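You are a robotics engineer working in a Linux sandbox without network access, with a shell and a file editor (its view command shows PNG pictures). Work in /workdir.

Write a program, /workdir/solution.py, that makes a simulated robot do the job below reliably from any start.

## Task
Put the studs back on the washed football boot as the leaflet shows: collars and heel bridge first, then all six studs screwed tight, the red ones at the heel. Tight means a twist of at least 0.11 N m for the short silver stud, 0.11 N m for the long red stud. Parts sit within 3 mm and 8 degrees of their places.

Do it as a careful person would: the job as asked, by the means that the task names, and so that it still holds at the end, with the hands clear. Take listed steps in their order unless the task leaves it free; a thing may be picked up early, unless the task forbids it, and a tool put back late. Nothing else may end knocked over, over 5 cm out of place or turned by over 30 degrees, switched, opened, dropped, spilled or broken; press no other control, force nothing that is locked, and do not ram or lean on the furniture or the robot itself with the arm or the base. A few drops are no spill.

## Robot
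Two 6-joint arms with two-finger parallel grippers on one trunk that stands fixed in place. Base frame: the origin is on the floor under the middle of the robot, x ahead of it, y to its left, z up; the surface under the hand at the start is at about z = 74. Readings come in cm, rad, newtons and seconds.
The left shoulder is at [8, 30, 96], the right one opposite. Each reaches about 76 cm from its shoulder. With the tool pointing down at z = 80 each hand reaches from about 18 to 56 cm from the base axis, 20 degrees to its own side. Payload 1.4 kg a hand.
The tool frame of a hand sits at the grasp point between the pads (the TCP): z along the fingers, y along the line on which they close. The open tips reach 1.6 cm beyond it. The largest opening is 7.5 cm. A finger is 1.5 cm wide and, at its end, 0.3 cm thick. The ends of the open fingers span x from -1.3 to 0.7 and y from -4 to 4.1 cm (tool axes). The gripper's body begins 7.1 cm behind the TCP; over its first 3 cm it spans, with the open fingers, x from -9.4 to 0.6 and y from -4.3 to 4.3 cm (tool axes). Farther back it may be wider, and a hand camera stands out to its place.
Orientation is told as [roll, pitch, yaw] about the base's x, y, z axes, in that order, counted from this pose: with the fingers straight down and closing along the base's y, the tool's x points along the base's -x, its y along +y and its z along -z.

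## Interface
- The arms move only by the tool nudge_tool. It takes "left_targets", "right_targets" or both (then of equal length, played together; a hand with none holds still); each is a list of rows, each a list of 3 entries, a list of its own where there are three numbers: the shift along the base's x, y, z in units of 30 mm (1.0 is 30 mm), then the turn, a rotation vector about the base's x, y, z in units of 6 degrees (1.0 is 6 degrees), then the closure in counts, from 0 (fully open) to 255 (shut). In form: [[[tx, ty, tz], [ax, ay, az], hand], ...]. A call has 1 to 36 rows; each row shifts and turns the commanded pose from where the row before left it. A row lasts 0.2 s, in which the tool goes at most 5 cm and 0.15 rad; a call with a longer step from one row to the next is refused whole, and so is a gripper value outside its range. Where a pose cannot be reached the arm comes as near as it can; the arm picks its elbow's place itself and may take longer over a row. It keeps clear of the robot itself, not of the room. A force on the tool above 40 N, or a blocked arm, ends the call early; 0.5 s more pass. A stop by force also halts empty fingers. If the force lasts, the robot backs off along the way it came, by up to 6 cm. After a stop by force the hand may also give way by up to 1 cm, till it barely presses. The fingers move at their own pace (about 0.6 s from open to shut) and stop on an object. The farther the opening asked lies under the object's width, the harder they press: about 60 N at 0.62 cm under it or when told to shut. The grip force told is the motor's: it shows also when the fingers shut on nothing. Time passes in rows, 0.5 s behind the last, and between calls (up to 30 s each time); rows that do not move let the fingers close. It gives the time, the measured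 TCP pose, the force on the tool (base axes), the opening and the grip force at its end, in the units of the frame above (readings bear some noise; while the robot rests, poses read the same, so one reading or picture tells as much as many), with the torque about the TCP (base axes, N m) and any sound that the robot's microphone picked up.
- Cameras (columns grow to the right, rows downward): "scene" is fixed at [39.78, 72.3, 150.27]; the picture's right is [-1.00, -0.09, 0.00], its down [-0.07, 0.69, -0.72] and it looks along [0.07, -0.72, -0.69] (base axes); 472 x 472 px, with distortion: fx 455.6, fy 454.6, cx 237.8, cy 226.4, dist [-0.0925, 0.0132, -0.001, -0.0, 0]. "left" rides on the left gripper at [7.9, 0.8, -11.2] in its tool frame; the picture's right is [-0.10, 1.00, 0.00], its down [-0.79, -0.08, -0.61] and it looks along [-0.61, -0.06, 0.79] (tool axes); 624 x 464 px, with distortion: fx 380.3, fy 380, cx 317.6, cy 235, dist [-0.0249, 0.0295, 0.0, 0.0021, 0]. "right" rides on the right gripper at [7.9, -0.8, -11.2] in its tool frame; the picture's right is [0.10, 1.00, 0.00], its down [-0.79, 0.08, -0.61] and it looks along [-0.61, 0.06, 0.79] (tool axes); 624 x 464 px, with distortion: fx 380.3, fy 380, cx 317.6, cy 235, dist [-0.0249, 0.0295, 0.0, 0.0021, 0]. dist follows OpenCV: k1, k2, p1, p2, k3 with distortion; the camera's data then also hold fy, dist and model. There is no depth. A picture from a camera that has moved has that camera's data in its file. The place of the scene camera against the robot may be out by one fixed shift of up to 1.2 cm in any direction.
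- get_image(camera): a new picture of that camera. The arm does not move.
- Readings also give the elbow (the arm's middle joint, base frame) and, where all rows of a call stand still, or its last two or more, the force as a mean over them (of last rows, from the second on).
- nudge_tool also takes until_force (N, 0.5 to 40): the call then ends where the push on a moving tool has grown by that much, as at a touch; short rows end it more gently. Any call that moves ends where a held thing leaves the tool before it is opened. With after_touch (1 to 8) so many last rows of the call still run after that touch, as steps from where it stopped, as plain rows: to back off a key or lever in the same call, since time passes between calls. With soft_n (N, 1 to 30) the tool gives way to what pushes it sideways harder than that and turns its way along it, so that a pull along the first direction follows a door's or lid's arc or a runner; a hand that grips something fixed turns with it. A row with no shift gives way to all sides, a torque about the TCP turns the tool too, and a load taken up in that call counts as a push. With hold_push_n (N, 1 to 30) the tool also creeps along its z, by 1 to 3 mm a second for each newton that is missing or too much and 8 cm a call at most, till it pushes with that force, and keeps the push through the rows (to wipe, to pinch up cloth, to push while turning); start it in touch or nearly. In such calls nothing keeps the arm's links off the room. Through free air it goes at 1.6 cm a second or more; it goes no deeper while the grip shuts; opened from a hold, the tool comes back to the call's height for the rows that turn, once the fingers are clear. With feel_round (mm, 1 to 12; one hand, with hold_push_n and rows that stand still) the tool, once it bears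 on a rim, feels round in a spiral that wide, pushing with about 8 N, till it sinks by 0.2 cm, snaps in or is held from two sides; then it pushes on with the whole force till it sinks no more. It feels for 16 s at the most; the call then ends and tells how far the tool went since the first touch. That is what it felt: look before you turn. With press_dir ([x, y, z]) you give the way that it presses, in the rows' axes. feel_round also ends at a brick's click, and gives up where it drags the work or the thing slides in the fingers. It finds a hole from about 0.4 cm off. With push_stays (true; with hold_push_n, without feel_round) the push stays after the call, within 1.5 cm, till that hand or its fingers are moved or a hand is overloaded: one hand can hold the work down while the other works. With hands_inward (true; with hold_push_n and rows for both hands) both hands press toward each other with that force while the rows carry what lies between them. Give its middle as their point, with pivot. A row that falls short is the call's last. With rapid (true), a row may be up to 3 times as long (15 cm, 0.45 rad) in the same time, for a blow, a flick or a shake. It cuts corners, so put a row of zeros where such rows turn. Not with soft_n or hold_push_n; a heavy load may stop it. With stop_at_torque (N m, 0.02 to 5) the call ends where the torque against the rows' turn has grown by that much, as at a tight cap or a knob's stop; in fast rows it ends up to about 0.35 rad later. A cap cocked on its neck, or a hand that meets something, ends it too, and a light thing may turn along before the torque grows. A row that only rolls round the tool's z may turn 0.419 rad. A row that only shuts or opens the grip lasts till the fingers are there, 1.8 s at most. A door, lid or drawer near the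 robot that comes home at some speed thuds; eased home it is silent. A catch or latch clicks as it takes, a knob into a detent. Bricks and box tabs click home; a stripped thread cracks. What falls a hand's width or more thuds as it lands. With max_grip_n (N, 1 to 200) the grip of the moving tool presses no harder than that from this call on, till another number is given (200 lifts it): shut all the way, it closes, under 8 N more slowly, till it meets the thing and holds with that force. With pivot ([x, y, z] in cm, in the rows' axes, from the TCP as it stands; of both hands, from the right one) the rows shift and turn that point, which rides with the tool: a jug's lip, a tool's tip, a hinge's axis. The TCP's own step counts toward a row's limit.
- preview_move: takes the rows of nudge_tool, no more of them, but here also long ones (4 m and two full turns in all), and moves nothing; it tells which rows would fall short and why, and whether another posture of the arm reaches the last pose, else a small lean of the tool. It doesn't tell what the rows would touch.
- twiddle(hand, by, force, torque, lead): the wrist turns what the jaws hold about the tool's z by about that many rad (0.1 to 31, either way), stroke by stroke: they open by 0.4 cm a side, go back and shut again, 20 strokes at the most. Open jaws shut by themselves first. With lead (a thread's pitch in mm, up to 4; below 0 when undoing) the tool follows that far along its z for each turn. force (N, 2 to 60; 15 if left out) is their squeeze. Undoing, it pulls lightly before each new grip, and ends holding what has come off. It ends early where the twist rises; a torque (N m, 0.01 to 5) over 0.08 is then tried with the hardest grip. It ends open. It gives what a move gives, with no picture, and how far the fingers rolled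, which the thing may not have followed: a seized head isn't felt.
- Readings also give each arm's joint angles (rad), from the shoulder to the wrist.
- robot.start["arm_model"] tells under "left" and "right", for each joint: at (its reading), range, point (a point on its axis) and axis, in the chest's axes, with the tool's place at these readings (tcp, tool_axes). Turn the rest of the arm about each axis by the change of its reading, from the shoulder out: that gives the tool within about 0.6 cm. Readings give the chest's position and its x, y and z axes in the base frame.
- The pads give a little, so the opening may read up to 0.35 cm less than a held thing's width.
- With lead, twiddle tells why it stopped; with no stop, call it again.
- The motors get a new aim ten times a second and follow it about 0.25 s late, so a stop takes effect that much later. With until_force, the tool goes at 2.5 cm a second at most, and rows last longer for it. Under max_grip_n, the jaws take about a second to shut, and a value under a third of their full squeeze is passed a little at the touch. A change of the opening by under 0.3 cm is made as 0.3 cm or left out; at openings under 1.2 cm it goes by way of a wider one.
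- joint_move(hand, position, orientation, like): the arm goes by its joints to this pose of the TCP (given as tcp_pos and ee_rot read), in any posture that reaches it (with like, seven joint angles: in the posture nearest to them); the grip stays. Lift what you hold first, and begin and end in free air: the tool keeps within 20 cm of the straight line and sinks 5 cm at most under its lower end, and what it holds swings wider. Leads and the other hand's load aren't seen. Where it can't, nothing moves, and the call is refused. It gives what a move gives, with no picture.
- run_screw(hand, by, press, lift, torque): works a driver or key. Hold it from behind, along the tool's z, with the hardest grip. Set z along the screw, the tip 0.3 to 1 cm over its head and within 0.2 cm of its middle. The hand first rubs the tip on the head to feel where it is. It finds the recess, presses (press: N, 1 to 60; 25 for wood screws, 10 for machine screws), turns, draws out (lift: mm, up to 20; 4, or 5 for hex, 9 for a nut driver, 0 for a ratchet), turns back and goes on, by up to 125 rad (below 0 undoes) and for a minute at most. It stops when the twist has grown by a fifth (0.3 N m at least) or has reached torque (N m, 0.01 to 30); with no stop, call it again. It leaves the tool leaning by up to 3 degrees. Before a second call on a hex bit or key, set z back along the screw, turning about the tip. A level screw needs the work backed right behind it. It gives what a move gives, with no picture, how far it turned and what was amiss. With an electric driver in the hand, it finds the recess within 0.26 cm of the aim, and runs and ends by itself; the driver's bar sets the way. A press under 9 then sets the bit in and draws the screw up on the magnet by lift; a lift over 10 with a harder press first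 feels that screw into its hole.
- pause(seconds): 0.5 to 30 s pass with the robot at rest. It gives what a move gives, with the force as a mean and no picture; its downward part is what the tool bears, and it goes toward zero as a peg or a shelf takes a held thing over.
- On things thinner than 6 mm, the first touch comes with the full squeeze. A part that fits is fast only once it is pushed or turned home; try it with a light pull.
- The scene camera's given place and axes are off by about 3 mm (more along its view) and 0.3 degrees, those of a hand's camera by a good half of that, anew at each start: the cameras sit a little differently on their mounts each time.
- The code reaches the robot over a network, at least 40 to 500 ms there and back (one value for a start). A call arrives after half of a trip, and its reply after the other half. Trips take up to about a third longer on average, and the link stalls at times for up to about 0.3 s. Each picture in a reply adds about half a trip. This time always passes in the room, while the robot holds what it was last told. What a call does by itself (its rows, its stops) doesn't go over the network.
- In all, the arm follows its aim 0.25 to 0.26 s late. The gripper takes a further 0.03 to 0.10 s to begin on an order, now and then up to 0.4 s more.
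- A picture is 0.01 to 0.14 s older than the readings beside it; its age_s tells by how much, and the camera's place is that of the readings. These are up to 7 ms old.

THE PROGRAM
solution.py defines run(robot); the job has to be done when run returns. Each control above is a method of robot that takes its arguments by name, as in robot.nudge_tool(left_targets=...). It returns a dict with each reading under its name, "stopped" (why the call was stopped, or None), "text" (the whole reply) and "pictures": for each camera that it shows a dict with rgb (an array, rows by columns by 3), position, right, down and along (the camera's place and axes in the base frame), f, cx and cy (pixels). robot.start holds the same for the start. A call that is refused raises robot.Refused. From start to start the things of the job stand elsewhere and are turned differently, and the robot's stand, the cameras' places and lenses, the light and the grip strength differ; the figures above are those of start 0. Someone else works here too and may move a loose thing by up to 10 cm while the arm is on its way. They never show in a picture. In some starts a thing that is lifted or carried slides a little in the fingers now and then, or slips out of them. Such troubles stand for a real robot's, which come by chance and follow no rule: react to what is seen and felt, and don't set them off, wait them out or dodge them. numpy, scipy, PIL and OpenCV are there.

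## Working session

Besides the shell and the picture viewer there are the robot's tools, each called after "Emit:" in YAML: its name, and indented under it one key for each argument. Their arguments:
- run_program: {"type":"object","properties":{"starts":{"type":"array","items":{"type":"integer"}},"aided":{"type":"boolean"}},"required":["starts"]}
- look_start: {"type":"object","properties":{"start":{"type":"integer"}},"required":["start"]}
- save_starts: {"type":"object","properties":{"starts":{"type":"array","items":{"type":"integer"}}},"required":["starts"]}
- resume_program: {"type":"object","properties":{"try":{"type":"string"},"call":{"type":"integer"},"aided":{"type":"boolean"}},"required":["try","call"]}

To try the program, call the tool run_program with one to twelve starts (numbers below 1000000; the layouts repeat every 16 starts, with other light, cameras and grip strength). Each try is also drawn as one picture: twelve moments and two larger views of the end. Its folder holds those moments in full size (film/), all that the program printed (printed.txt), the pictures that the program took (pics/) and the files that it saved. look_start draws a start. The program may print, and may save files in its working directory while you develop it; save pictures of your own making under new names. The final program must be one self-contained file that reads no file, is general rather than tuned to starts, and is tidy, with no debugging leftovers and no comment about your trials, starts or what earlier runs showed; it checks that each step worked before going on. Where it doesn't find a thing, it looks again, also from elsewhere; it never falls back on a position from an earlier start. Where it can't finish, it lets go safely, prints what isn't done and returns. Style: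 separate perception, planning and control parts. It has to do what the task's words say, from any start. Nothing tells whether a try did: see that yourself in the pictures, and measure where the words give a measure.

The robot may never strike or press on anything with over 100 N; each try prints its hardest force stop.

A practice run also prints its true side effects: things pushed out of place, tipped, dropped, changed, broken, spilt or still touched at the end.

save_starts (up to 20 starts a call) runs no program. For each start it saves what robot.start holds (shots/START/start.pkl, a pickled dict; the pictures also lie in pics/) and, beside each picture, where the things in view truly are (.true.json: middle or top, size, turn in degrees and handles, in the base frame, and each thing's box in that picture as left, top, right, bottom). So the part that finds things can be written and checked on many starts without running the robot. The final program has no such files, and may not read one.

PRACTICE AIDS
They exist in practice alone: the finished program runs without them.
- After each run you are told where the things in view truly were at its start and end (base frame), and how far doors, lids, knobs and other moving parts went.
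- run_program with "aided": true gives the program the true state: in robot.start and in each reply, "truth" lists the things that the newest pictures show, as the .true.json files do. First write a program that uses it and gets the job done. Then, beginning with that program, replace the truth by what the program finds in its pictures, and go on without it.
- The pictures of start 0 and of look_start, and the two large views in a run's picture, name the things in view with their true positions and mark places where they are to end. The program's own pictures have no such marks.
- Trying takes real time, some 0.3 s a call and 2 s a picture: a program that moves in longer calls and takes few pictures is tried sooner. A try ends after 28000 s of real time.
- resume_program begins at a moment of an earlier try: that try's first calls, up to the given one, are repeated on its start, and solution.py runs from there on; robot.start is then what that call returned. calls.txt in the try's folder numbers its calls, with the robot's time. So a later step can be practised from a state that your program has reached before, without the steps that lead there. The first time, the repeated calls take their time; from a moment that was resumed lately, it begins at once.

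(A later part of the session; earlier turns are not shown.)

View /workdir/pics/m.png

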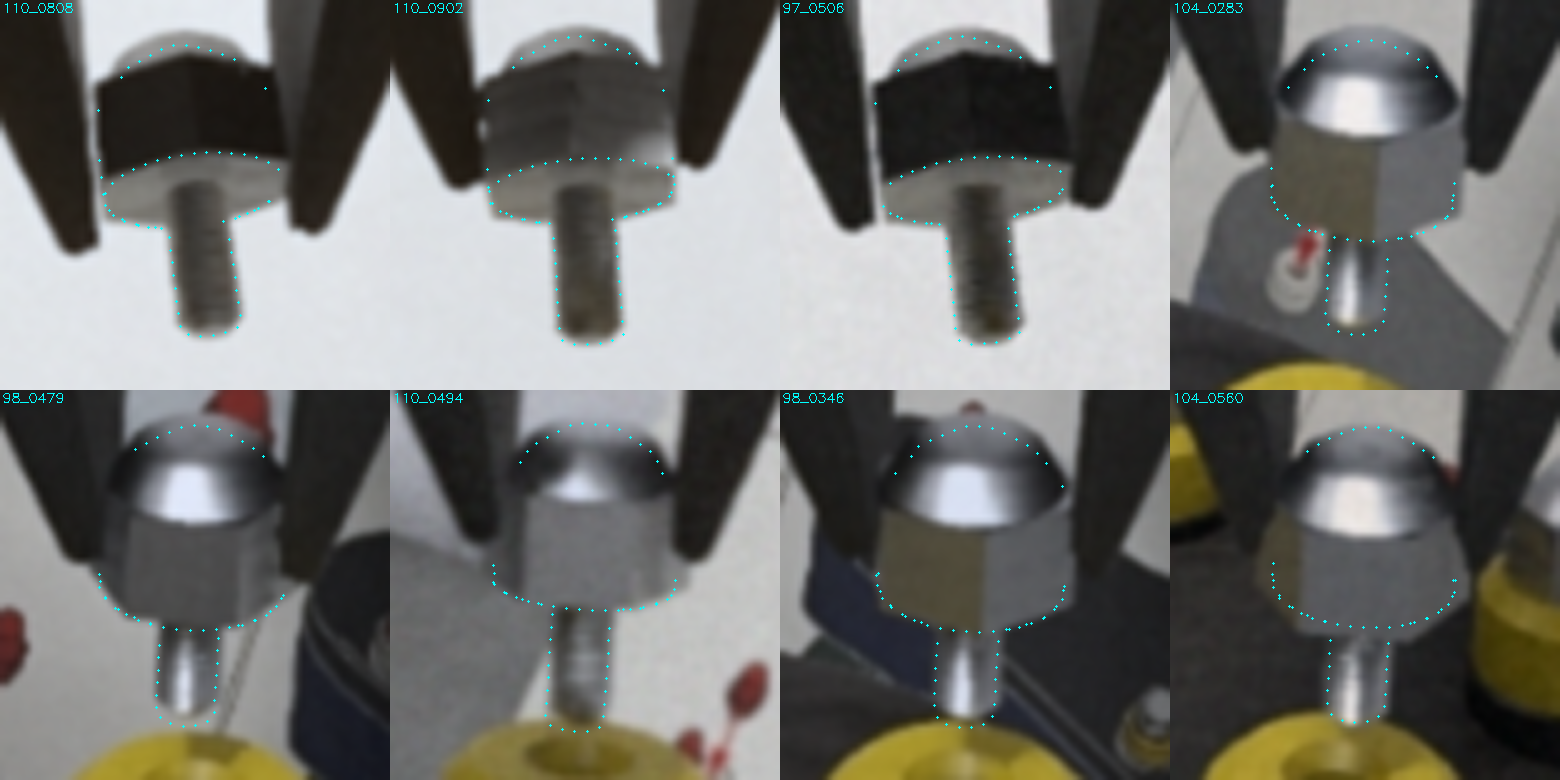

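```bash
cd /workdir; wc -l src/*.py; cat src/a_geometry.py src/b_models.py
```

```text
  193 src/a_geometry.py
  118 src/b_models.py
  152 src/c_vision.py
  269 src/d_belief.py
  202 src/e_finding.py
  144 src/f_room.py
  208 src/g_planning.py
  163 src/h_arm.py
  338 src/i_skills.py
   94 src/j_job.py
 1881 total
import contextlib
import itertools
import re
from collections import Counter, namedtuple

import cv2
import numpy as np
from scipy import ndimage
from scipy.linalg import block_diag
from scipy.signal import find_peaks
from scipy.spatial import ConvexHull

# =============================================================================
# Geometry and kinematics (cm, rad)
# =============================================================================

UP = np.array([0.0, 0.0, 1.0])
DEG = np.pi / 180
SIDES = ("left", "right")
TOOL_DOWN = np.diag([-1.0, 1.0, -1.0])


def rot_x(a):
    c, s = np.cos(a), np.sin(a)
    return np.array([[1, 0, 0], [0, c, -s], [0, s, c]])


def rot_y(a):
    c, s = np.cos(a), np.sin(a)
    return np.array([[c, 0, s], [0, 1, 0], [-s, 0, c]])


def rot_z(a):
    c, s = np.cos(a), np.sin(a)
    return np.array([[c, -s, 0], [s, c, 0], [0, 0, 1]])


def rot_exp(vector):
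    return cv2.Rodrigues(np.asarray(vector, float))[0]


def rot_log(R):
    w = np.array([R[2, 1] - R[1, 2], R[0, 2] - R[2, 0], R[1, 0] - R[0, 1]]) / 2
    sine, cosine = np.linalg.norm(w), (np.trace(R) - 1) / 2
    if sine < 1e-6 and cosine < 0:
        return cv2.Rodrigues(R)[0].ravel()
    return w * np.arctan2(sine, cosine) / max(sine, 1e-12)


def wrap(angle, period=2 * np.pi):
    return (angle + period / 2) % period - period / 2


def heading(angle):
    return np.array([np.cos(angle), np.sin(angle), 0.0])


def bearing(vector):
    return np.arctan2(vector[1], vector[0])


def level_gap(a, b):
    return np.hypot(a[0] - b[0], a[1] - b[1])


class Pose:
    """A rigid placement: position p and rotation R."""

    def __init__(self, p=(0, 0, 0), R=None):
        self.p = np.array(p, float)
        self.R = np.eye(3) if R is None else R

    def __matmul__(self, other):
        return Pose(self.p + self.R @ other.p, self.R @ other.R)

    def inverse(self):
        return Pose(-self.R.T @ self.p, self.R.T)

    def apply(self, points):
        return np.asarray(points, float) @ self.R.T + self.p

    def local(self, points):
        return (np.asarray(points, float) - self.p) @ self.R

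    def shifted(self, shift):
        return Pose(self.p + shift, self.R)

    def turned(self, R, about):
        return Pose(about + R @ (self.p - about), R @ self.R)

    def twisted(self, twist):
        return Pose(self.p + twist[:3], rot_exp(twist[3:]) @ self.R)

    def twist_to(self, other):
        return np.r_[other.p - self.p, rot_log(other.R @ self.R.T)]


def tool_rotation(yaw, tilt, roll=0.0):
    """Fingers tilted forward from straight down, toward the bearing yaw."""
    return rot_z(yaw) @ rot_y(-tilt) @ rot_z(roll) @ TOOL_DOWN


def pinch(point, yaw, tilt):
    """The tool's pose with the fingers' ends on both sides of a point and no lower than it."""
    R = tool_rotation(yaw, tilt)
    corners = np.array([[0.6, 0, 1.56], [-0.37, 0, 1.56]]) @ R.T
    middle = R @ [0.11 + 0.37 * np.clip(tilt / (30 * DEG), -0.25, 1), 0, 1.56]
    return Pose(np.array(point, float) - [middle[0], middle[1], corners[:, 2].min()], R)


class Kinematics:
    """Closed-form model of one arm: swing, shoulder, elbow, wrist pitch, wrist yaw, roll."""

    SHOULDER_OUT, UPPER_ARM, WRIST_LINK = 2.0, 26.4, 7.4
    FOREARM = np.array([24.5, 0.0, 6.0])
    FLANGE = np.array([[0.0, 0, 1], [0, 1, 0], [-1, 0, 0]])
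    WRIST_TO_TCP = np.array([4.4, 0.0, 16.635])
    LOW = np.array([-2.5, -1.5, 0.36, -1.51, -1.51, -2.03])
    HIGH = np.array([2.5, 2.03, 3.0, 1.51, 1.51, 2.03])

    def __init__(self, side):
        self.base = np.array([6.0, 30.0 if side == "left" else -30.0, 96.0])

    def chain(self, q):
        """The tool's pose, and a point on each joint's axis with that axis."""
        R = rot_z(q[0])
        shoulder, across = self.base + R[:, 0] * self.SHOULDER_OUT, R[:, 1]
        R = R @ rot_y(q[1])
        elbow = shoulder + R[:, 2] * self.UPPER_ARM
        R = R @ rot_y(q[2] - np.pi / 2)
        wrist = elbow + R @ self.FOREARM
        R = R @ rot_y(q[3])
        hand, yaw_axis = wrist + R[:, 0] * self.WRIST_LINK, R[:, 2]
        R = R @ rot_z(q[4]) @ rot_x(q[5]) @ self.FLANGE
        points = np.array([self.base, shoulder, elbow, wrist, hand, hand])
        axes = np.array([UP, across, across, across, yaw_axis, R[:, 2]])
        return Pose(hand + R @ self.WRIST_TO_TCP, R), points, axes

    def forward(self, q):
        return self.chain(q)[0]

    def solve(self, pose):
        """Joint angles for a pose; beyond reach, those of the stretched arm."""
        hand = pose.p - pose.R @ self.WRIST_TO_TCP - self.base
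        swing = bearing(hand)
        M = rot_z(-swing) @ pose.R @ self.FLANGE.T
        pitch = np.arctan2(-M[2, 0], M[0, 0])
        out = np.hypot(*hand[:2]) - self.SHOULDER_OUT - self.WRIST_LINK * np.cos(pitch)
        rise = hand[2] + self.WRIST_LINK * np.sin(pitch)
        a, b = self.UPPER_ARM, np.linalg.norm(self.FOREARM)
        bend = np.arccos(np.clip((out**2 + rise**2 - a * a - b * b) / (2 * a * b), -1, 1))
        shoulder = np.arctan2(out, rise) - np.arctan2(b * np.sin(bend), a + b * np.cos(bend))
        elbow = bend + np.arctan2(self.FOREARM[2], self.FOREARM[0])
        return np.array([swing, shoulder, elbow, pitch - shoulder - elbow + np.pi / 2,
                         np.arcsin(np.clip(M[1, 0], -1, 1)), np.arctan2(-M[1, 2], M[1, 1])])

    def attainable(self, pose):
        """The pose itself, or one that is turned and drawn in as far as the joints' ranges ask."""
        for _ in range(4):
            q = self.solve(pose)
            kept = np.clip(q, self.LOW + 0.01, self.HIGH - 0.01)
            if np.array_equal(q, kept):
                return pose
            pose = Pose(pose.p, self.forward(kept).R)
        return self.forward(kept)

    def ease(self, q):
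        """1 or more well inside the joints' ranges and the reach, below 0 outside."""
        bend = q[2] - np.arctan2(self.FOREARM[2], self.FOREARM[0])
        spare = (self.UPPER_ARM + np.linalg.norm(self.FOREARM)) * (1 - np.cos(bend / 2))
        return min(np.min(q - self.LOW) / 0.2, np.min(self.HIGH - q) / 0.2, (spare - 0.2) / 2)

    def links(self, q):
        """Spheres (x, y, z, radius) that fill the arm from the shoulder to the wrist."""
        _, points, axes = self.chain(q)
        centres = np.vstack([np.linspace(points[1], points[2], 6), np.linspace(points[2], points[3], 7)[1:],
                             points[4], points[4] + 4.5 * axes[4]])
        return np.c_[centres, [4.0] * 12 + [3.4] * 2]

    def error_basis(self, q):
        """Tool twists for joint offsets, a skewed gripper mount and sag, in units of their spread."""
        tool, points, axes = self.chain(q)
        joints = np.c_[np.cross(axes, tool.p - points), axes].T
        mount = np.kron(np.eye(2), tool.R)
        weight_at = points[5] + 7 * tool.R[:, 2]
        load = np.sum(axes * np.cross(weight_at - points, -UP), axis=1) / 30
        return np.c_[joints * [0.02, 0.015, 0.02, 0.04, 0.04, 0.04],
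                     mount * [0.5, 0.5, 0.5, 0.04, 0.04, 0.04],
                     (joints * load)[:, 1:5] * [0.015, 0.02, 0.04, 0.04],
                     np.eye(6) * [0.3, 0.3, 0.3, 0.006, 0.006, 0.006]]


ARMS = {side: Kinematics(side) for side in SIDES}

# =============================================================================
# Shapes of the things and of the hand
# =============================================================================

TABLE_Z = 74.0
SEAT_HEIGHT = 15.3              # the pads on the sole, above the table
COLLAR_HEIGHT = 1.0
BLOCK_HEIGHT = 2.0
SHANK_LENGTH = 1.1
HEX_HEIGHT = 0.72
SOCKETS = np.array([[2.0, 0, 0], [-2.0, 0, 0], [2.9, -12.8, 0], [-3.3, -12.8, 0],
                    [2.5, -18.8, 0], [-1.9, -18.8, 0]])
BLOCK_HOLES = np.array([[x, y, BLOCK_HEIGHT] for x in (-4.5, 0, 4.5) for y in (2.3, -2.3)])
FINGER_END = np.array([0.3, 0.0, 1.56])


def lathe(*profile, sides=32, at=(0, 0)):
    """Points of a body of revolution, from (radius, height) pairs."""
    angles = np.arange(sides) * 2 * np.pi / sides
    return np.vstack([np.c_[at[0] + r * np.cos(angles), at[1] + r * np.sin(angles), np.full(sides, z)]
                      for r, z in profile])


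def box(xs, ys, zs):
    return np.array(list(itertools.product(xs, ys, zs)), float)


class Shape:
    """A union of convex pieces, with marks on its surface; hue names the colour by which it is told."""

    def __init__(self, hue, *pieces, marks=()):
        self.hue, self.pieces, self.marks = hue, pieces, marks
        self.faces = [np.unique(ConvexHull(piece).equations.round(4), axis=0) for piece in pieces]
        points = np.vstack(pieces)
        self.middle = (points.min(0) + points.max(0)) / 2
        self.radius = np.linalg.norm(points - self.middle, axis=1).max()

    def blocks(self, eye, points, grow, skip=None):
        """Which of the points are hidden from the eye (both in the shape's own frame)."""
        hidden = np.zeros(len(points), bool)
        for k, faces in enumerate(self.faces):
            start = faces[:, :3] @ eye + faces[:, 3] - grow
            slope = (points - eye) @ faces[:, :3].T
            t = -start / np.where(np.abs(slope) < 1e-9, 1e-9, slope)
            enter = np.where(slope < 0, t, 0).max(axis=1)
            leave = np.where(slope >= 0, t, 1).min(axis=1)
            hidden |= (enter < leave) if skip is None else (enter < leave) & (skip != k)
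        return hidden

    def distance(self, points):
        """A lower bound on each point's distance from the shape."""
        return np.min([(points @ f[:, :3].T + f[:, 3]).max(axis=1) for f in self.faces], axis=0)


FINGER_TIP = np.vstack([box((-0.37, 0.6), (0, 0.29), (1.56,)), box((-1.4, 0.6), (0, 0.52), (0.5,))])
FINGER_BLADE = np.vstack([box((-1.4, 0.6), (0, 0.6), (0.6,)), box((-4.2, 0.6), (0, 1.7), (-2.5,)),
                          box((-8.5, 0.6), (0, 2.6), (-5.6, -6.8))])
FINGERS = [(sign, Shape(hue, piece * [1, sign, 1]))
           for hue, piece in (("dark", FINGER_TIP), (None, FINGER_BLADE)) for sign in (1, -1)]
PALM = Shape(None, box((-9.4, 0.6), (-5.0, 5.0), (-5.5, -10.0)))


def gripper_parts(width):
    return [(shape, Pose([0, sign * width / 2, 0])) for sign, shape in FINGERS] + [(PALM, Pose())]


def hand_spheres(width):
    """Spheres (x, y, z, radius) in tool axes that fill fingers, palm, wrist and camera."""
    finger = np.array([[0.1, 0.15, 1.0, 0.3], [-0.4, 0.3, -0.3, 0.7], [-0.5, 0.8, -2.5, 1.0], [-3.0, 0.8, -2.6, 1.0],
                       [-0.7, 1.3, -5.6, 1.3], [-4.0, 1.3, -5.6, 1.3], [-7.2, 1.3, -6.0, 1.3]]) + [0, width / 2, 0, 0]
    body = [[x, y, -8.5, 2.0] for x in (-7.4, -4.4, -1.4) for y in (-2.8, 2.8)] + [[-4.4, 0, -12.5, 3.2]]
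    camera = [[2.0, 0, -12.5, 0.8], [5.0, 0, -12.5, 0.8], [8.5, 0.8, -12.0, 1.4], [8.5, -0.8, -12.0, 1.4]]
    return np.vstack([finger, finger * [1, -1, 1, 1], body, camera])


def slab(low, high, *discs):
    return np.vstack([lathe((r, low), (r, high), sides=12, at=(x, y)) for x, y, r in discs])


BOSS = Shape("brass", lathe((0.46, 0.4), (0.36, 0.5)))
COLLAR = Shape("yellow", lathe((1.01, 0), (1.06, 0.06), (1.06, 0.8), (0.83, COLLAR_HEIGHT)))
RING = Shape("white", lathe((1.02, 0), (1.06, 0.05), (1.06, 0.8), (0.87, COLLAR_HEIGHT)),
             marks=[lathe(circle) for circle in ((1.06, 0.8), (0.87, COLLAR_HEIGHT), (0.43, COLLAR_HEIGHT))])
BAR = Shape(None, box((-1, 1), (-0.6, 0.6), (0, 0.85)))
RED_HEAD = Shape("red", lathe((0.75, 0), (0.75, HEX_HEIGHT), (0.45, 1.65), (0.35, 1.7), sides=16))
SILVER_HEAD = Shape(None, lathe((0.7, 0), (0.7, HEX_HEIGHT), (0.3, 1.2), sides=16))
SHANK = lathe((0.23, 0), (0.23, -SHANK_LENGTH), sides=12)
SILVER_CAP, RED_CAP = (lathe((0.63, HEX_HEIGHT), *cap, sides=12) for cap in (((0.5, 1.0), (0.2, 1.2)), ((0.45, 1.65), (0.35, 1.7))))
WHOLE_SILVER_STUD = Shape("white", SHANK, lathe((0.7, 0), (0.7, HEX_HEIGHT), sides=16), SILVER_CAP, marks=[lathe((0.7, 0))])
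STUD_FACETS = {kind: [ConvexHull(piece) for piece in (SHANK, lathe((0.76, 0), (0.76, HEX_HEIGHT), sides=6), cap)]
               for kind, cap in (("silver stud", SILVER_CAP), ("red stud", RED_CAP))}
HEX_MIDDLE = HEX_HEIGHT / 2 * UP
BLOCK = Shape("wood", slab(0, BLOCK_HEIGHT, *[(x, y, 0.4) for x in (-6.1, 6.1) for y in (-3.8, 3.8)]))
BOOT = Shape(None,
             np.vstack([slab(-2.2, -0.3, (0, 0.3, 3.9), (-0.2, -13, 5.0), (0.3, -19.7, 4.2)),
                        slab(-8.6, -8.5, (0, 0.4, 3.4), (0, -5, 3.0)), slab(-5.1, -5, (0, -19, 2.8))]),
             box((-5.5, 5.5), (3.2, -21.4), (-SEAT_HEIGHT, 1.2 - SEAT_HEIGHT)),
             lathe((3.0, -14.3), (1.5, -8), sides=8, at=(0, -2)), lathe((1.3, -14.3), (1.3, -4), sides=8, at=(0, -18.7)))
BOOT_MIDDLE = np.array([0.0, -9.5, 0.0])
LEAFLET = Shape(None, np.array([[x, y, z] for x, z in ((0, 0), (15.3, 26.5), (19.3, 0)) for y in (-21.0, 21.0)]))
PAGE_SHADES = np.array([[int(shade) for shade in row] for row in """
    878777788777788788899  878777788778888878899  799997898568998789978  868999999999999999999
    722348979999989998999  733336555699879866679  865346444477555655557  899986444477455555556
    888887666788655666568  689858779999988788889  899887333557999999999  888888322323575555469
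    887788323323653222227  865567433333874334459  754446876434889999999  765556777777778888888
    """.split()], float).ravel()
PAGE_POINTS = np.array([[15.3 * up, y, 26.5 * up] for up in np.arange(15.5, 0, -1) / 16 for y in range(20, -21, -2)])
PLATFORM = Shape(None, box((-12, 17), (-42, 42), (83, 87.5)), box((-12, -2), (-5, 5), (87, 150)))
SHAPES = {"collar": [(COLLAR, Pose())], "silver stud": [(SILVER_HEAD, Pose())], "red stud": [(RED_HEAD, Pose())],
          "bridge": [(RING, Pose([2, 0, 0])), (RING, Pose([-2, 0, 0])), (BAR, Pose())]}
HELD_SHAPES = {**SHAPES, "silver stud": [(WHOLE_SILVER_STUD, Pose())]}


def resting(kind, place, yaw):
    """The pose of a part that rests on the table; a stud lies on its side with its head toward the yaw."""
    ground = Pose([*place[:2], TABLE_Z], rot_z(yaw))
    return ground @ Pose([-HEX_HEIGHT / 2, 0, 0.67], rot_y(np.pi / 2)) if kind in STUD_FACETS else ground
```

```bash
cd /workdir; cat src/c_vision.py src/d_belief.py
```

```text
# =============================================================================
# Perception: pictures
# =============================================================================

class Picture:
    """One picture with its lens, and colour maps made from it on demand."""

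    def __init__(self, data):
        self.focal = np.array([data["f"], data.get("fy", data["f"])], float)
        self.centre = np.array([data["cx"], data["cy"]], float)
        self.dist = np.array(data.get("dist", np.zeros(5)), float)
        u, _, v = np.linalg.svd(np.array([data["right"], data["down"], data["along"]], float).T)
        self.told = Pose(data["position"], u @ v)
        rgb = np.asarray(data["rgb"], np.float32)[..., :3]
        self.size = np.array(rgb.shape[1::-1])
        grey = rgb.mean(axis=2)
        mid = (grey > 45) & (grey < 215)
        cast = np.median(rgb[mid] / grey[mid, None], axis=0) if mid.any() else np.ones(3, np.float32)
        self.rgb = cv2.GaussianBlur(rgb / cast, (0, 0), 0.6)
        self.grey = self.rgb.mean(axis=2)
        self.maps = {}

    def project(self, camera, points):
        """Pixels of world points; those behind or far beside the camera land far outside."""
        q = camera.local(np.atleast_2d(points))
        xy = q[:, :2] / np.maximum(q[:, 2:], 1e-3)
        xy[q[:, 2] < 0.5] = 9.0
        x, y = np.clip(xy, -1.5, 1.5).T
        k1, k2, p1, p2, k3 = self.dist
        rr = np.minimum(x * x + y * y, 2.0)
        gain = 1 + rr * (k1 + rr * (k2 + rr * k3))
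        bent = xy * gain[:, None] + np.c_[2 * p1 * x * y + p2 * (rr + 2 * x * x),
                                          p1 * (rr + 2 * y * y) + 2 * p2 * x * y]
        return bent * self.focal + self.centre

    def pixel_rate(self, camera, points):
        """Change of each point's pixel with its world position (n x 2 x 3)."""
        here = self.project(camera, points)
        return np.stack([(self.project(camera, points + step) - here) / 1e-3
                         for step in 1e-3 * np.eye(3)], axis=2)

    def rays(self, camera, pixels):
        lens = np.array([[self.focal[0], 0, self.centre[0]], [0, self.focal[1], self.centre[1]], [0, 0, 1]])
        xy = cv2.undistortPoints(np.array(pixels, float).reshape(-1, 1, 2), lens, self.dist).reshape(-1, 2)
        rays = np.c_[xy, np.ones(len(xy))] @ camera.R.T
        return rays / np.linalg.norm(rays, axis=1, keepdims=True)

    def on_level(self, camera, pixels, z):
        rays = self.rays(camera, pixels)
        return camera.p + rays * ((z - camera.p[2]) / np.minimum(rays[:, 2:], -1e-3))

    def contains(self, pixels, border=4):
        return np.all((pixels >= border) & (pixels < self.size - border), axis=1)

    def colour(self, hue):
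        """Two maps of a hue: one that drops by about 1 across its outline, one linear in light."""
        if hue not in self.maps:
            r, g, b = np.moveaxis(self.rgb, 2, 0)
            if hue == "yellow":
                maps = np.clip(((g - b) / (g + 20) - 0.06) / 0.14, 0, 1), g - b
            elif hue == "brass":
                maps = np.log(np.maximum(r - b, 0) + 25) / 0.8, r - 0.9 * b
            elif hue == "red":
                maps = np.clip(((r - g) / (r + 20) - 0.3) / 0.2, 0, 1), r - 1.3 * g
            elif hue == "wood":
                maps = np.clip(((r - b) / (r + 20) - 0.12) / 0.18, 0, 1), r - b
            elif hue == "white":
                maps = np.log(self.grey + 20) / 0.2, self.grey
            else:
                maps = -np.log(self.grey + 20) / 0.3, -self.grey
            self.maps[hue] = maps
        return self.maps[hue]


def sample(image, pixels):
    flat = np.asarray(pixels, float).reshape(-1, 2)
    values = ndimage.map_coordinates(image, flat.T[::-1], order=1, mode="nearest")
    return values.reshape(np.shape(pixels)[:-1])


def peak(scores):
    """The place of a map's highest score, counted from the map's middle, and that score."""
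    v, u = np.unravel_index(scores.argmax(), scores.shape)
    return np.array([u, v], float) - len(scores) // 2, float(scores[v, u])


class Outline:
    """Points along the visible silhouette and marks of a shape, with their pixels and outward normals."""

    def __init__(self, picture, camera, shape, pose, covers=()):
        points, normals, owners = [np.zeros((0, 3))], [np.zeros((0, 2))], [np.zeros(0)]
        for k, piece in enumerate((*shape.pieces, *shape.marks)):
            if camera.local(pose.apply(piece))[:, 2].min() < 1.5:
                continue
            pixels = picture.project(camera, pose.apply(piece))
            ring = cv2.convexHull(pixels.astype(np.float32), returnPoints=False).ravel()
            after = np.roll(ring, -1)
            edges = pixels[after] - pixels[ring]
            lengths = np.linalg.norm(edges, axis=1) + 1e-9
            ends = np.cumsum(lengths)
            n = int(np.clip(ends[-1] / 2.5, 12, 32 + ends[-1] / 40))
            along = (np.arange(n) + 0.5) / n * ends[-1]
            i = np.searchsorted(ends, along)
            part = 1 - (ends[i] - along) / lengths[i]
            points.append(piece[ring[i]] + part[:, None] * (piece[after[i]] - piece[ring[i]]))
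            normals.append(edges[i, ::-1] * [1, -1] / lengths[i, None])
            owners.append(np.full(n, k))
        self.points, self.normals, owners = np.vstack(points), np.vstack(normals), np.concatenate(owners)
        eye = pose.local(camera.p)
        self.keep(~np.where(owners < len(shape.pieces), shape.blocks(eye, eye + 1.5 * (self.points - eye), 0.04, owners),
                            shape.blocks(eye, self.points, -0.03)))
        self.whole = max(len(self.points), 1)
        world = pose.apply(self.points)
        seen = picture.contains(picture.project(camera, world), 6)
        for cover, place in covers:
            seen &= ~cover.blocks(place.local(camera.p), place.local(world), 0.05)
        self.keep(seen)
        self.pixels = picture.project(camera, pose.apply(self.points))

    def keep(self, chosen):
        self.points, self.normals = self.points[chosen], self.normals[chosen]
        if hasattr(self, "pixels"):
            self.pixels = self.pixels[chosen]

    def matches(self, picture, hue, reach):
        """How many of the points lie on an edge of the hue, for each shift in the picture up to reach."""
        pad = reach + 4
        share = np.pad(picture.colour(hue)[0], pad, mode="edge")
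        total = np.zeros((2 * reach + 1,) * 2, np.float32)
        for pixel, normal in zip(self.pixels, self.normals):
            (u, v), (a, b) = (np.rint(pixel + side * normal).astype(int) + pad - reach for side in (-1.5, 2.5))
            drop = share[v:v + len(total), u:u + len(total)] - share[b:b + len(total), a:a + len(total)]
            total += np.clip(np.abs(drop) if hue == "white" else drop, -0.5, 1)
        return cv2.GaussianBlur(total, (0, 0), 1.0)

    def edges(self, picture, hue, reach):
        """How far out along each normal the true edge lies, and which edges are clear."""
        steps = np.arange(-reach - 3, reach + 3.01, 0.5)
        aside = self.normals[:, ::-1] * [1, -1]
        lines = self.pixels[:, None] + steps[:, None] * self.normals[:, None]
        share, strength = (np.mean([sample(image, lines + k * aside[:, None]) for k in (-1, 0, 1)], axis=0)
                           for image in picture.colour(hue))
        drop = ndimage.correlate1d(share, [0.25] * 4 + [0] + [-0.25] * 4, axis=1)
        sense = np.sign(drop) if hue == "white" else np.ones_like(drop)      # white may be lighter or darker
        drop = np.minimum(drop * sense, 1.0)
        rough = np.argmax(np.where(np.abs(steps) <= reach, drop - 0.03 * np.abs(steps), -9), axis=1)
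        fall = -np.gradient(strength, axis=1) * np.take_along_axis(sense, rough[:, None], axis=1)
        near = np.abs(steps - steps[rough, None] + 0.25) <= 2.3
        fall = np.maximum(fall, 0) * near
        fall = np.maximum(fall - 0.5 * fall.max(axis=1, keepdims=True), 0) + 1e-9 * near
        return fall @ steps / fall.sum(axis=1), drop[np.arange(len(rough)), rough] > 0.35

# =============================================================================
# Perception: one Kalman filter over the arms' errors and the places of things
# =============================================================================

def carried(rate, lever):
    """Rate of a frame's twist, taken about a point that lies at lever from its origin."""
    return np.vstack([rate[:3] + np.cross(rate[3:].T, lever).T, rate[3:]])


class Belief:
    """Mean and covariance of all unknowns; each hand, camera and thing owns a slot in them."""

    def __init__(self):
        self.mean, self.cov = np.zeros(0), np.zeros((0, 0))

    @property
    def state(self):
        return self.mean.copy(), self.cov.copy()

    def restore(self, state):
        self.mean, self.cov = state

    def new_slot(self, spread):
        first, count = len(self.mean), len(spread)
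        self.mean, self.cov = np.pad(self.mean, (0, count)), np.pad(self.cov, (0, count))
        slot = slice(first, first + count)
        self.loosen(slot, spread)
        return slot

    def rate(self, slot, columns):
        rate = np.zeros((len(columns), len(self.mean)))
        rate[:, slot] = columns
        return rate

    def loosen(self, slot, spread, *directions):
        rows = np.vstack([np.diag(spread), *directions])
        self.cov[slot, slot] += rows.T @ rows

    def fade(self, slot, kept):
        self.mean[slot] *= kept
        self.cov[slot] *= kept
        self.cov[:, slot] *= kept

    def derive(self, slot, rate):
        """Restart a slot at zero, as uncertain as the given function of all unknowns."""
        change = np.eye(len(self.mean))
        change[slot] = rate
        self.mean[slot] = 0
        self.cov = change @ self.cov @ change.T

    def spread(self, rate):
        return np.sqrt(np.maximum(np.einsum("ij,jk,ik->i", rate, self.cov, rate), 0))

    def correct(self, rate, miss, noise, prior=None):
        """Take in measurements that miss their prediction; with prior, as a step of an iteration."""
        mean, cov = prior or (self.mean, self.cov)
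        gain = np.linalg.solve(rate @ cov @ rate.T + noise, rate @ cov).T
        self.mean = mean + gain @ (miss + rate @ (self.mean - mean))
        cov = cov - gain @ rate @ cov
        self.cov = (cov + cov.T) / 2


class Hand:
    """Where a tool truly is: its reading, the arm's smooth error, the swing joint's play, and a drift."""

    DRIFT = np.array([0.06] * 3 + [0.004] * 3)
    PLAY = 0.0028

    def __init__(self, belief, side):
        self.belief, self.side, self.model = belief, side, ARMS[side]
        self.errors = belief.new_slot(np.ones(22))
        self.drift = belief.new_slot(self.DRIFT)
        self.reading = self.q = self.basis = self.force = self.torque = None
        self.width = self.grip_force = self.slack = 0.0

    def read(self, reply):
        roll, pitch, yaw = reply[self.side + "_ee_rot"]
        self.move_to(Pose(reply[self.side + "_tcp_pos"], rot_z(yaw) @ rot_y(pitch) @ rot_x(roll) @ TOOL_DOWN))
        self.width, self.grip_force = reply[self.side + "_gripper_width"], reply[self.side + "_grip_force"]
        self.force, self.torque = (np.array(reply[self.side + key], float) for key in ("_force", "_torque"))

    def move_to(self, reading):
        q = self.model.solve(reading)
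        if self.reading is not None:
            step = self.reading.twist_to(reading)
            moved = np.linalg.norm(step[:3]) + 10 * np.linalg.norm(step[3:])
            kept = np.exp(-(moved + 3 * min(moved, 0.4)) / 10)
            self.belief.fade(self.drift, kept)
            self.belief.loosen(self.drift, self.DRIFT * np.sqrt(1 - kept**2))
            self.slack = np.clip(self.slack - (q[0] - self.q[0]), -self.PLAY, self.PLAY)
        self.reading, self.q, self.basis = reading, q, self.model.error_basis(q)

    @property
    def pose(self):
        twist = self.basis @ self.belief.mean[self.errors] + self.belief.mean[self.drift]
        return self.reading.twisted(twist).turned(rot_z(self.slack), self.model.base)

    def rate(self):
        return self.belief.rate(self.errors, self.basis) + self.belief.rate(self.drift, np.eye(6))

    def reading_for(self, pose):
        """What the motors will read when the tool truly is at the pose, the play aside."""
        reading = pose
        for _ in range(3):
            error = self.model.error_basis(self.model.solve(reading)) @ self.belief.mean[self.errors]
            reading = pose.twisted(-error - self.belief.mean[self.drift])
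        return reading

    def joints_for(self, pose):
        return self.model.solve(self.reading_for(pose))

    def pose_at(self, q):
        return self.model.forward(q).twisted(self.model.error_basis(q) @ self.belief.mean[self.errors])

    def body(self, q, spheres):
        """The arm's spheres at these joint readings, after those that are given in tool axes."""
        return np.vstack([np.c_[self.pose_at(q).apply(spheres[:, :3]), spheres[:, 3]], self.model.links(q)])


class Thing:
    """A rigid body or camera that stands in the room or rides on a holder; parts are (shape, place) pairs."""

    def __init__(self, belief, pose, spread, parts=(), holder=None):
        self.belief, self.nominal, self.parts, self.holder = belief, pose, parts, holder
        self.slot = belief.new_slot(spread)

    @property
    def local(self):
        return self.nominal.twisted(self.belief.mean[self.slot])

    @property
    def pose(self):
        return self.holder.pose @ self.local if self.holder else self.local

    def rate(self):
        if not self.holder:
            return self.belief.rate(self.slot, np.eye(6))
        base = self.holder.pose
        return (self.belief.rate(self.slot, np.kron(np.eye(2), base.R))
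                + carried(self.holder.rate(), base.R @ self.local.p))

    def hand_to(self, holder):
        """From now on it rides on the holder, or stands in the room if that is None."""
        pose, rate = self.pose, self.rate()
        if holder:
            base = holder.pose
            rate = np.kron(np.eye(2), base.R.T) @ (rate - carried(holder.rate(), pose.p - base.p))
            pose = base.inverse() @ pose
        self.belief.derive(self.slot, rate)
        self.nominal, self.holder = pose, holder

    def put(self, pose, spread, holder=None):
        """Forget what was known and assume the pose, given in the holder's frame."""
        self.belief.fade(self.slot, 0.0)
        self.belief.loosen(self.slot, spread)
        self.nominal, self.holder = pose, holder

    def solids(self):
        pose = self.pose
        return [(shape, pose @ place) for shape, place in self.parts]


class View:
    """A picture from a known camera; fits the outlines of things to it and so corrects the belief."""

    def __init__(self, picture, camera, room, grippers, spheres):
        self.picture, self.camera, self.room, self.belief = picture, camera, room, camera.belief
        self.grippers, self.spheres = grippers, spheres

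    def free(self, covers):
        """A mask of the pixels that show neither the robot nor any of these things."""
        picture, camera = self.picture, self.camera.pose
        free = np.ones(picture.grey.shape, np.uint8)
        for shape, pose in [solid for thing in (*self.grippers, *covers) if thing for solid in thing.solids()]:
            for piece in shape.pieces:
                points = pose.apply(piece)
                points = points[camera.local(points)[:, 2] > 0.6]
                if len(points) > 2:
                    cv2.fillConvexPoly(free, cv2.convexHull(np.int32(np.rint(picture.project(camera, points)))), 0)
        for *centre, radius in self.spheres:
            depth = camera.local(centre)[2]
            if depth > 2 * radius:
                pixel = np.rint(picture.project(camera, centre)[0])
                cv2.circle(free, (int(pixel[0]), int(pixel[1])), int(picture.focal[0] * (radius + 1.5) / depth), 0, -1)
        return cv2.erode(free, np.ones((7, 7), np.uint8), borderValue=0)

    def outline(self, thing, part):
        shape, place = part
        covers = [solid for other in (*self.grippers, *self.room.things())
                  for solid, own in zip(other.solids(), other.parts) if own is not part]
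        outline = Outline(self.picture, self.camera.pose, shape, thing.pose @ place, covers)
        return outline if len(outline.points) >= np.clip(0.3 * outline.whole, 8, 13) else None

    def pixel_rate(self, thing, points):
        """Change of the pixels of a thing's world points with all unknowns (n x 2 x unknowns)."""
        camera = self.camera.pose
        rate = carried(thing.rate(), camera.p - thing.pose.p) - self.camera.rate()
        slope = self.picture.pixel_rate(camera, points)
        return np.concatenate([slope, np.cross((points - camera.p)[:, None], slope)], axis=2) @ rate

    def tie(self, thing, points, pixels, noise=2.0):
        """Correct the belief so that points of a thing fall on these pixels."""
        prior = self.belief.state
        for _ in range(3):
            world = thing.pose.apply(points)
            miss = (pixels - self.picture.project(self.camera.pose, world)).ravel()
            self.belief.correct(np.vstack(self.pixel_rate(thing, world)), miss, np.eye(len(miss)) * noise**2, prior)

    def lock_on(self, targets):
        """Search each target within its uncertainty, the best first; gives those that were found."""
        found, pending = [], list(targets)
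        while pending:
            trials = []
            for thing, part in pending:
                outline = self.outline(thing, part)
                if outline:
                    rate = self.pixel_rate(thing, (thing.pose @ part[1]).apply([part[0].middle]))[0]
                    reach = int(np.clip(3.5 * self.belief.spread(rate).max() + 2, 3, 45))
                    shift, score = peak(outline.matches(self.picture, part[0].hue, reach) / len(outline.points))
                    if score > 0.4:
                        trials.append((score * min(len(outline.points), 24), thing, part, rate, shift))
            if not trials:
                break
            _, thing, part, rate, shift = max(trials, key=lambda trial: trial[0])
            self.belief.correct(rate, shift, np.eye(2) * 1.5**2)
            found.append((thing, part))
            pending = [(trial[1], trial[2]) for trial in trials if trial[2] is not part]
        return found

    def edge_terms(self, thing, part, reach):
        outline = self.outline(thing, part)
        if not outline:
            return None
        miss, clear = outline.edges(self.picture, part[0].hue, reach)
        if clear.sum() < 6:
            return None
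        points, normals, miss = outline.points[clear], outline.normals[clear], miss[clear]
        rate = np.einsum("ni,nij->nj", normals, self.pixel_rate(thing, (thing.pose @ part[1]).apply(points)))
        noise = np.diag(0.4**2 * (1 + (miss / (0.3 * reach))**2)) + 0.3**2 + 0.2**2 * normals @ normals.T
        return rate, miss, noise, np.sum(np.abs(miss) < 1.2) / len(clear)

    def agreement(self, thing):
        """The share of a thing's visible outline that lies where it is believed to."""
        terms = [self.edge_terms(thing, part, 4) for part in thing.parts if part[0].hue]
        return max(term[3] if term else 0.0 for term in terms)

    def fit(self, *things):
        """Gives, for each thing, the shares of its parts' visible outlines that fit."""
        prior = self.belief.state
        found = self.lock_on([(thing, part) for thing in things for part in thing.parts if part[0].hue])
        for reach, least in ((4, 0), (3, 0), (2, 0.25), (2, 0.35)):
            terms = [(thing, *term) for thing, part in found for term in [self.edge_terms(thing, part, reach)]
                     if term and term[3] >= least]
            if not terms:
                self.belief.restore(prior)
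                break
            _, rates, misses, noises, _ = zip(*terms)
            self.belief.correct(np.vstack(rates), np.concatenate(misses), block_diag(*noises), prior)
        return {thing: [term[4] for term in terms if term[0] is thing] for thing in things}

    def fit_widely(self, things, slot, *spreads):
        """Fit with more doubt about one slot; the result is kept, and True given, only where an outline fits well."""
        prior = self.belief.state
        self.belief.loosen(slot, *spreads)
        good = any(share > 0.65 for shares in self.fit(*things).values() for share in shares)
        if not good:
            self.belief.restore(prior)
        return good
```

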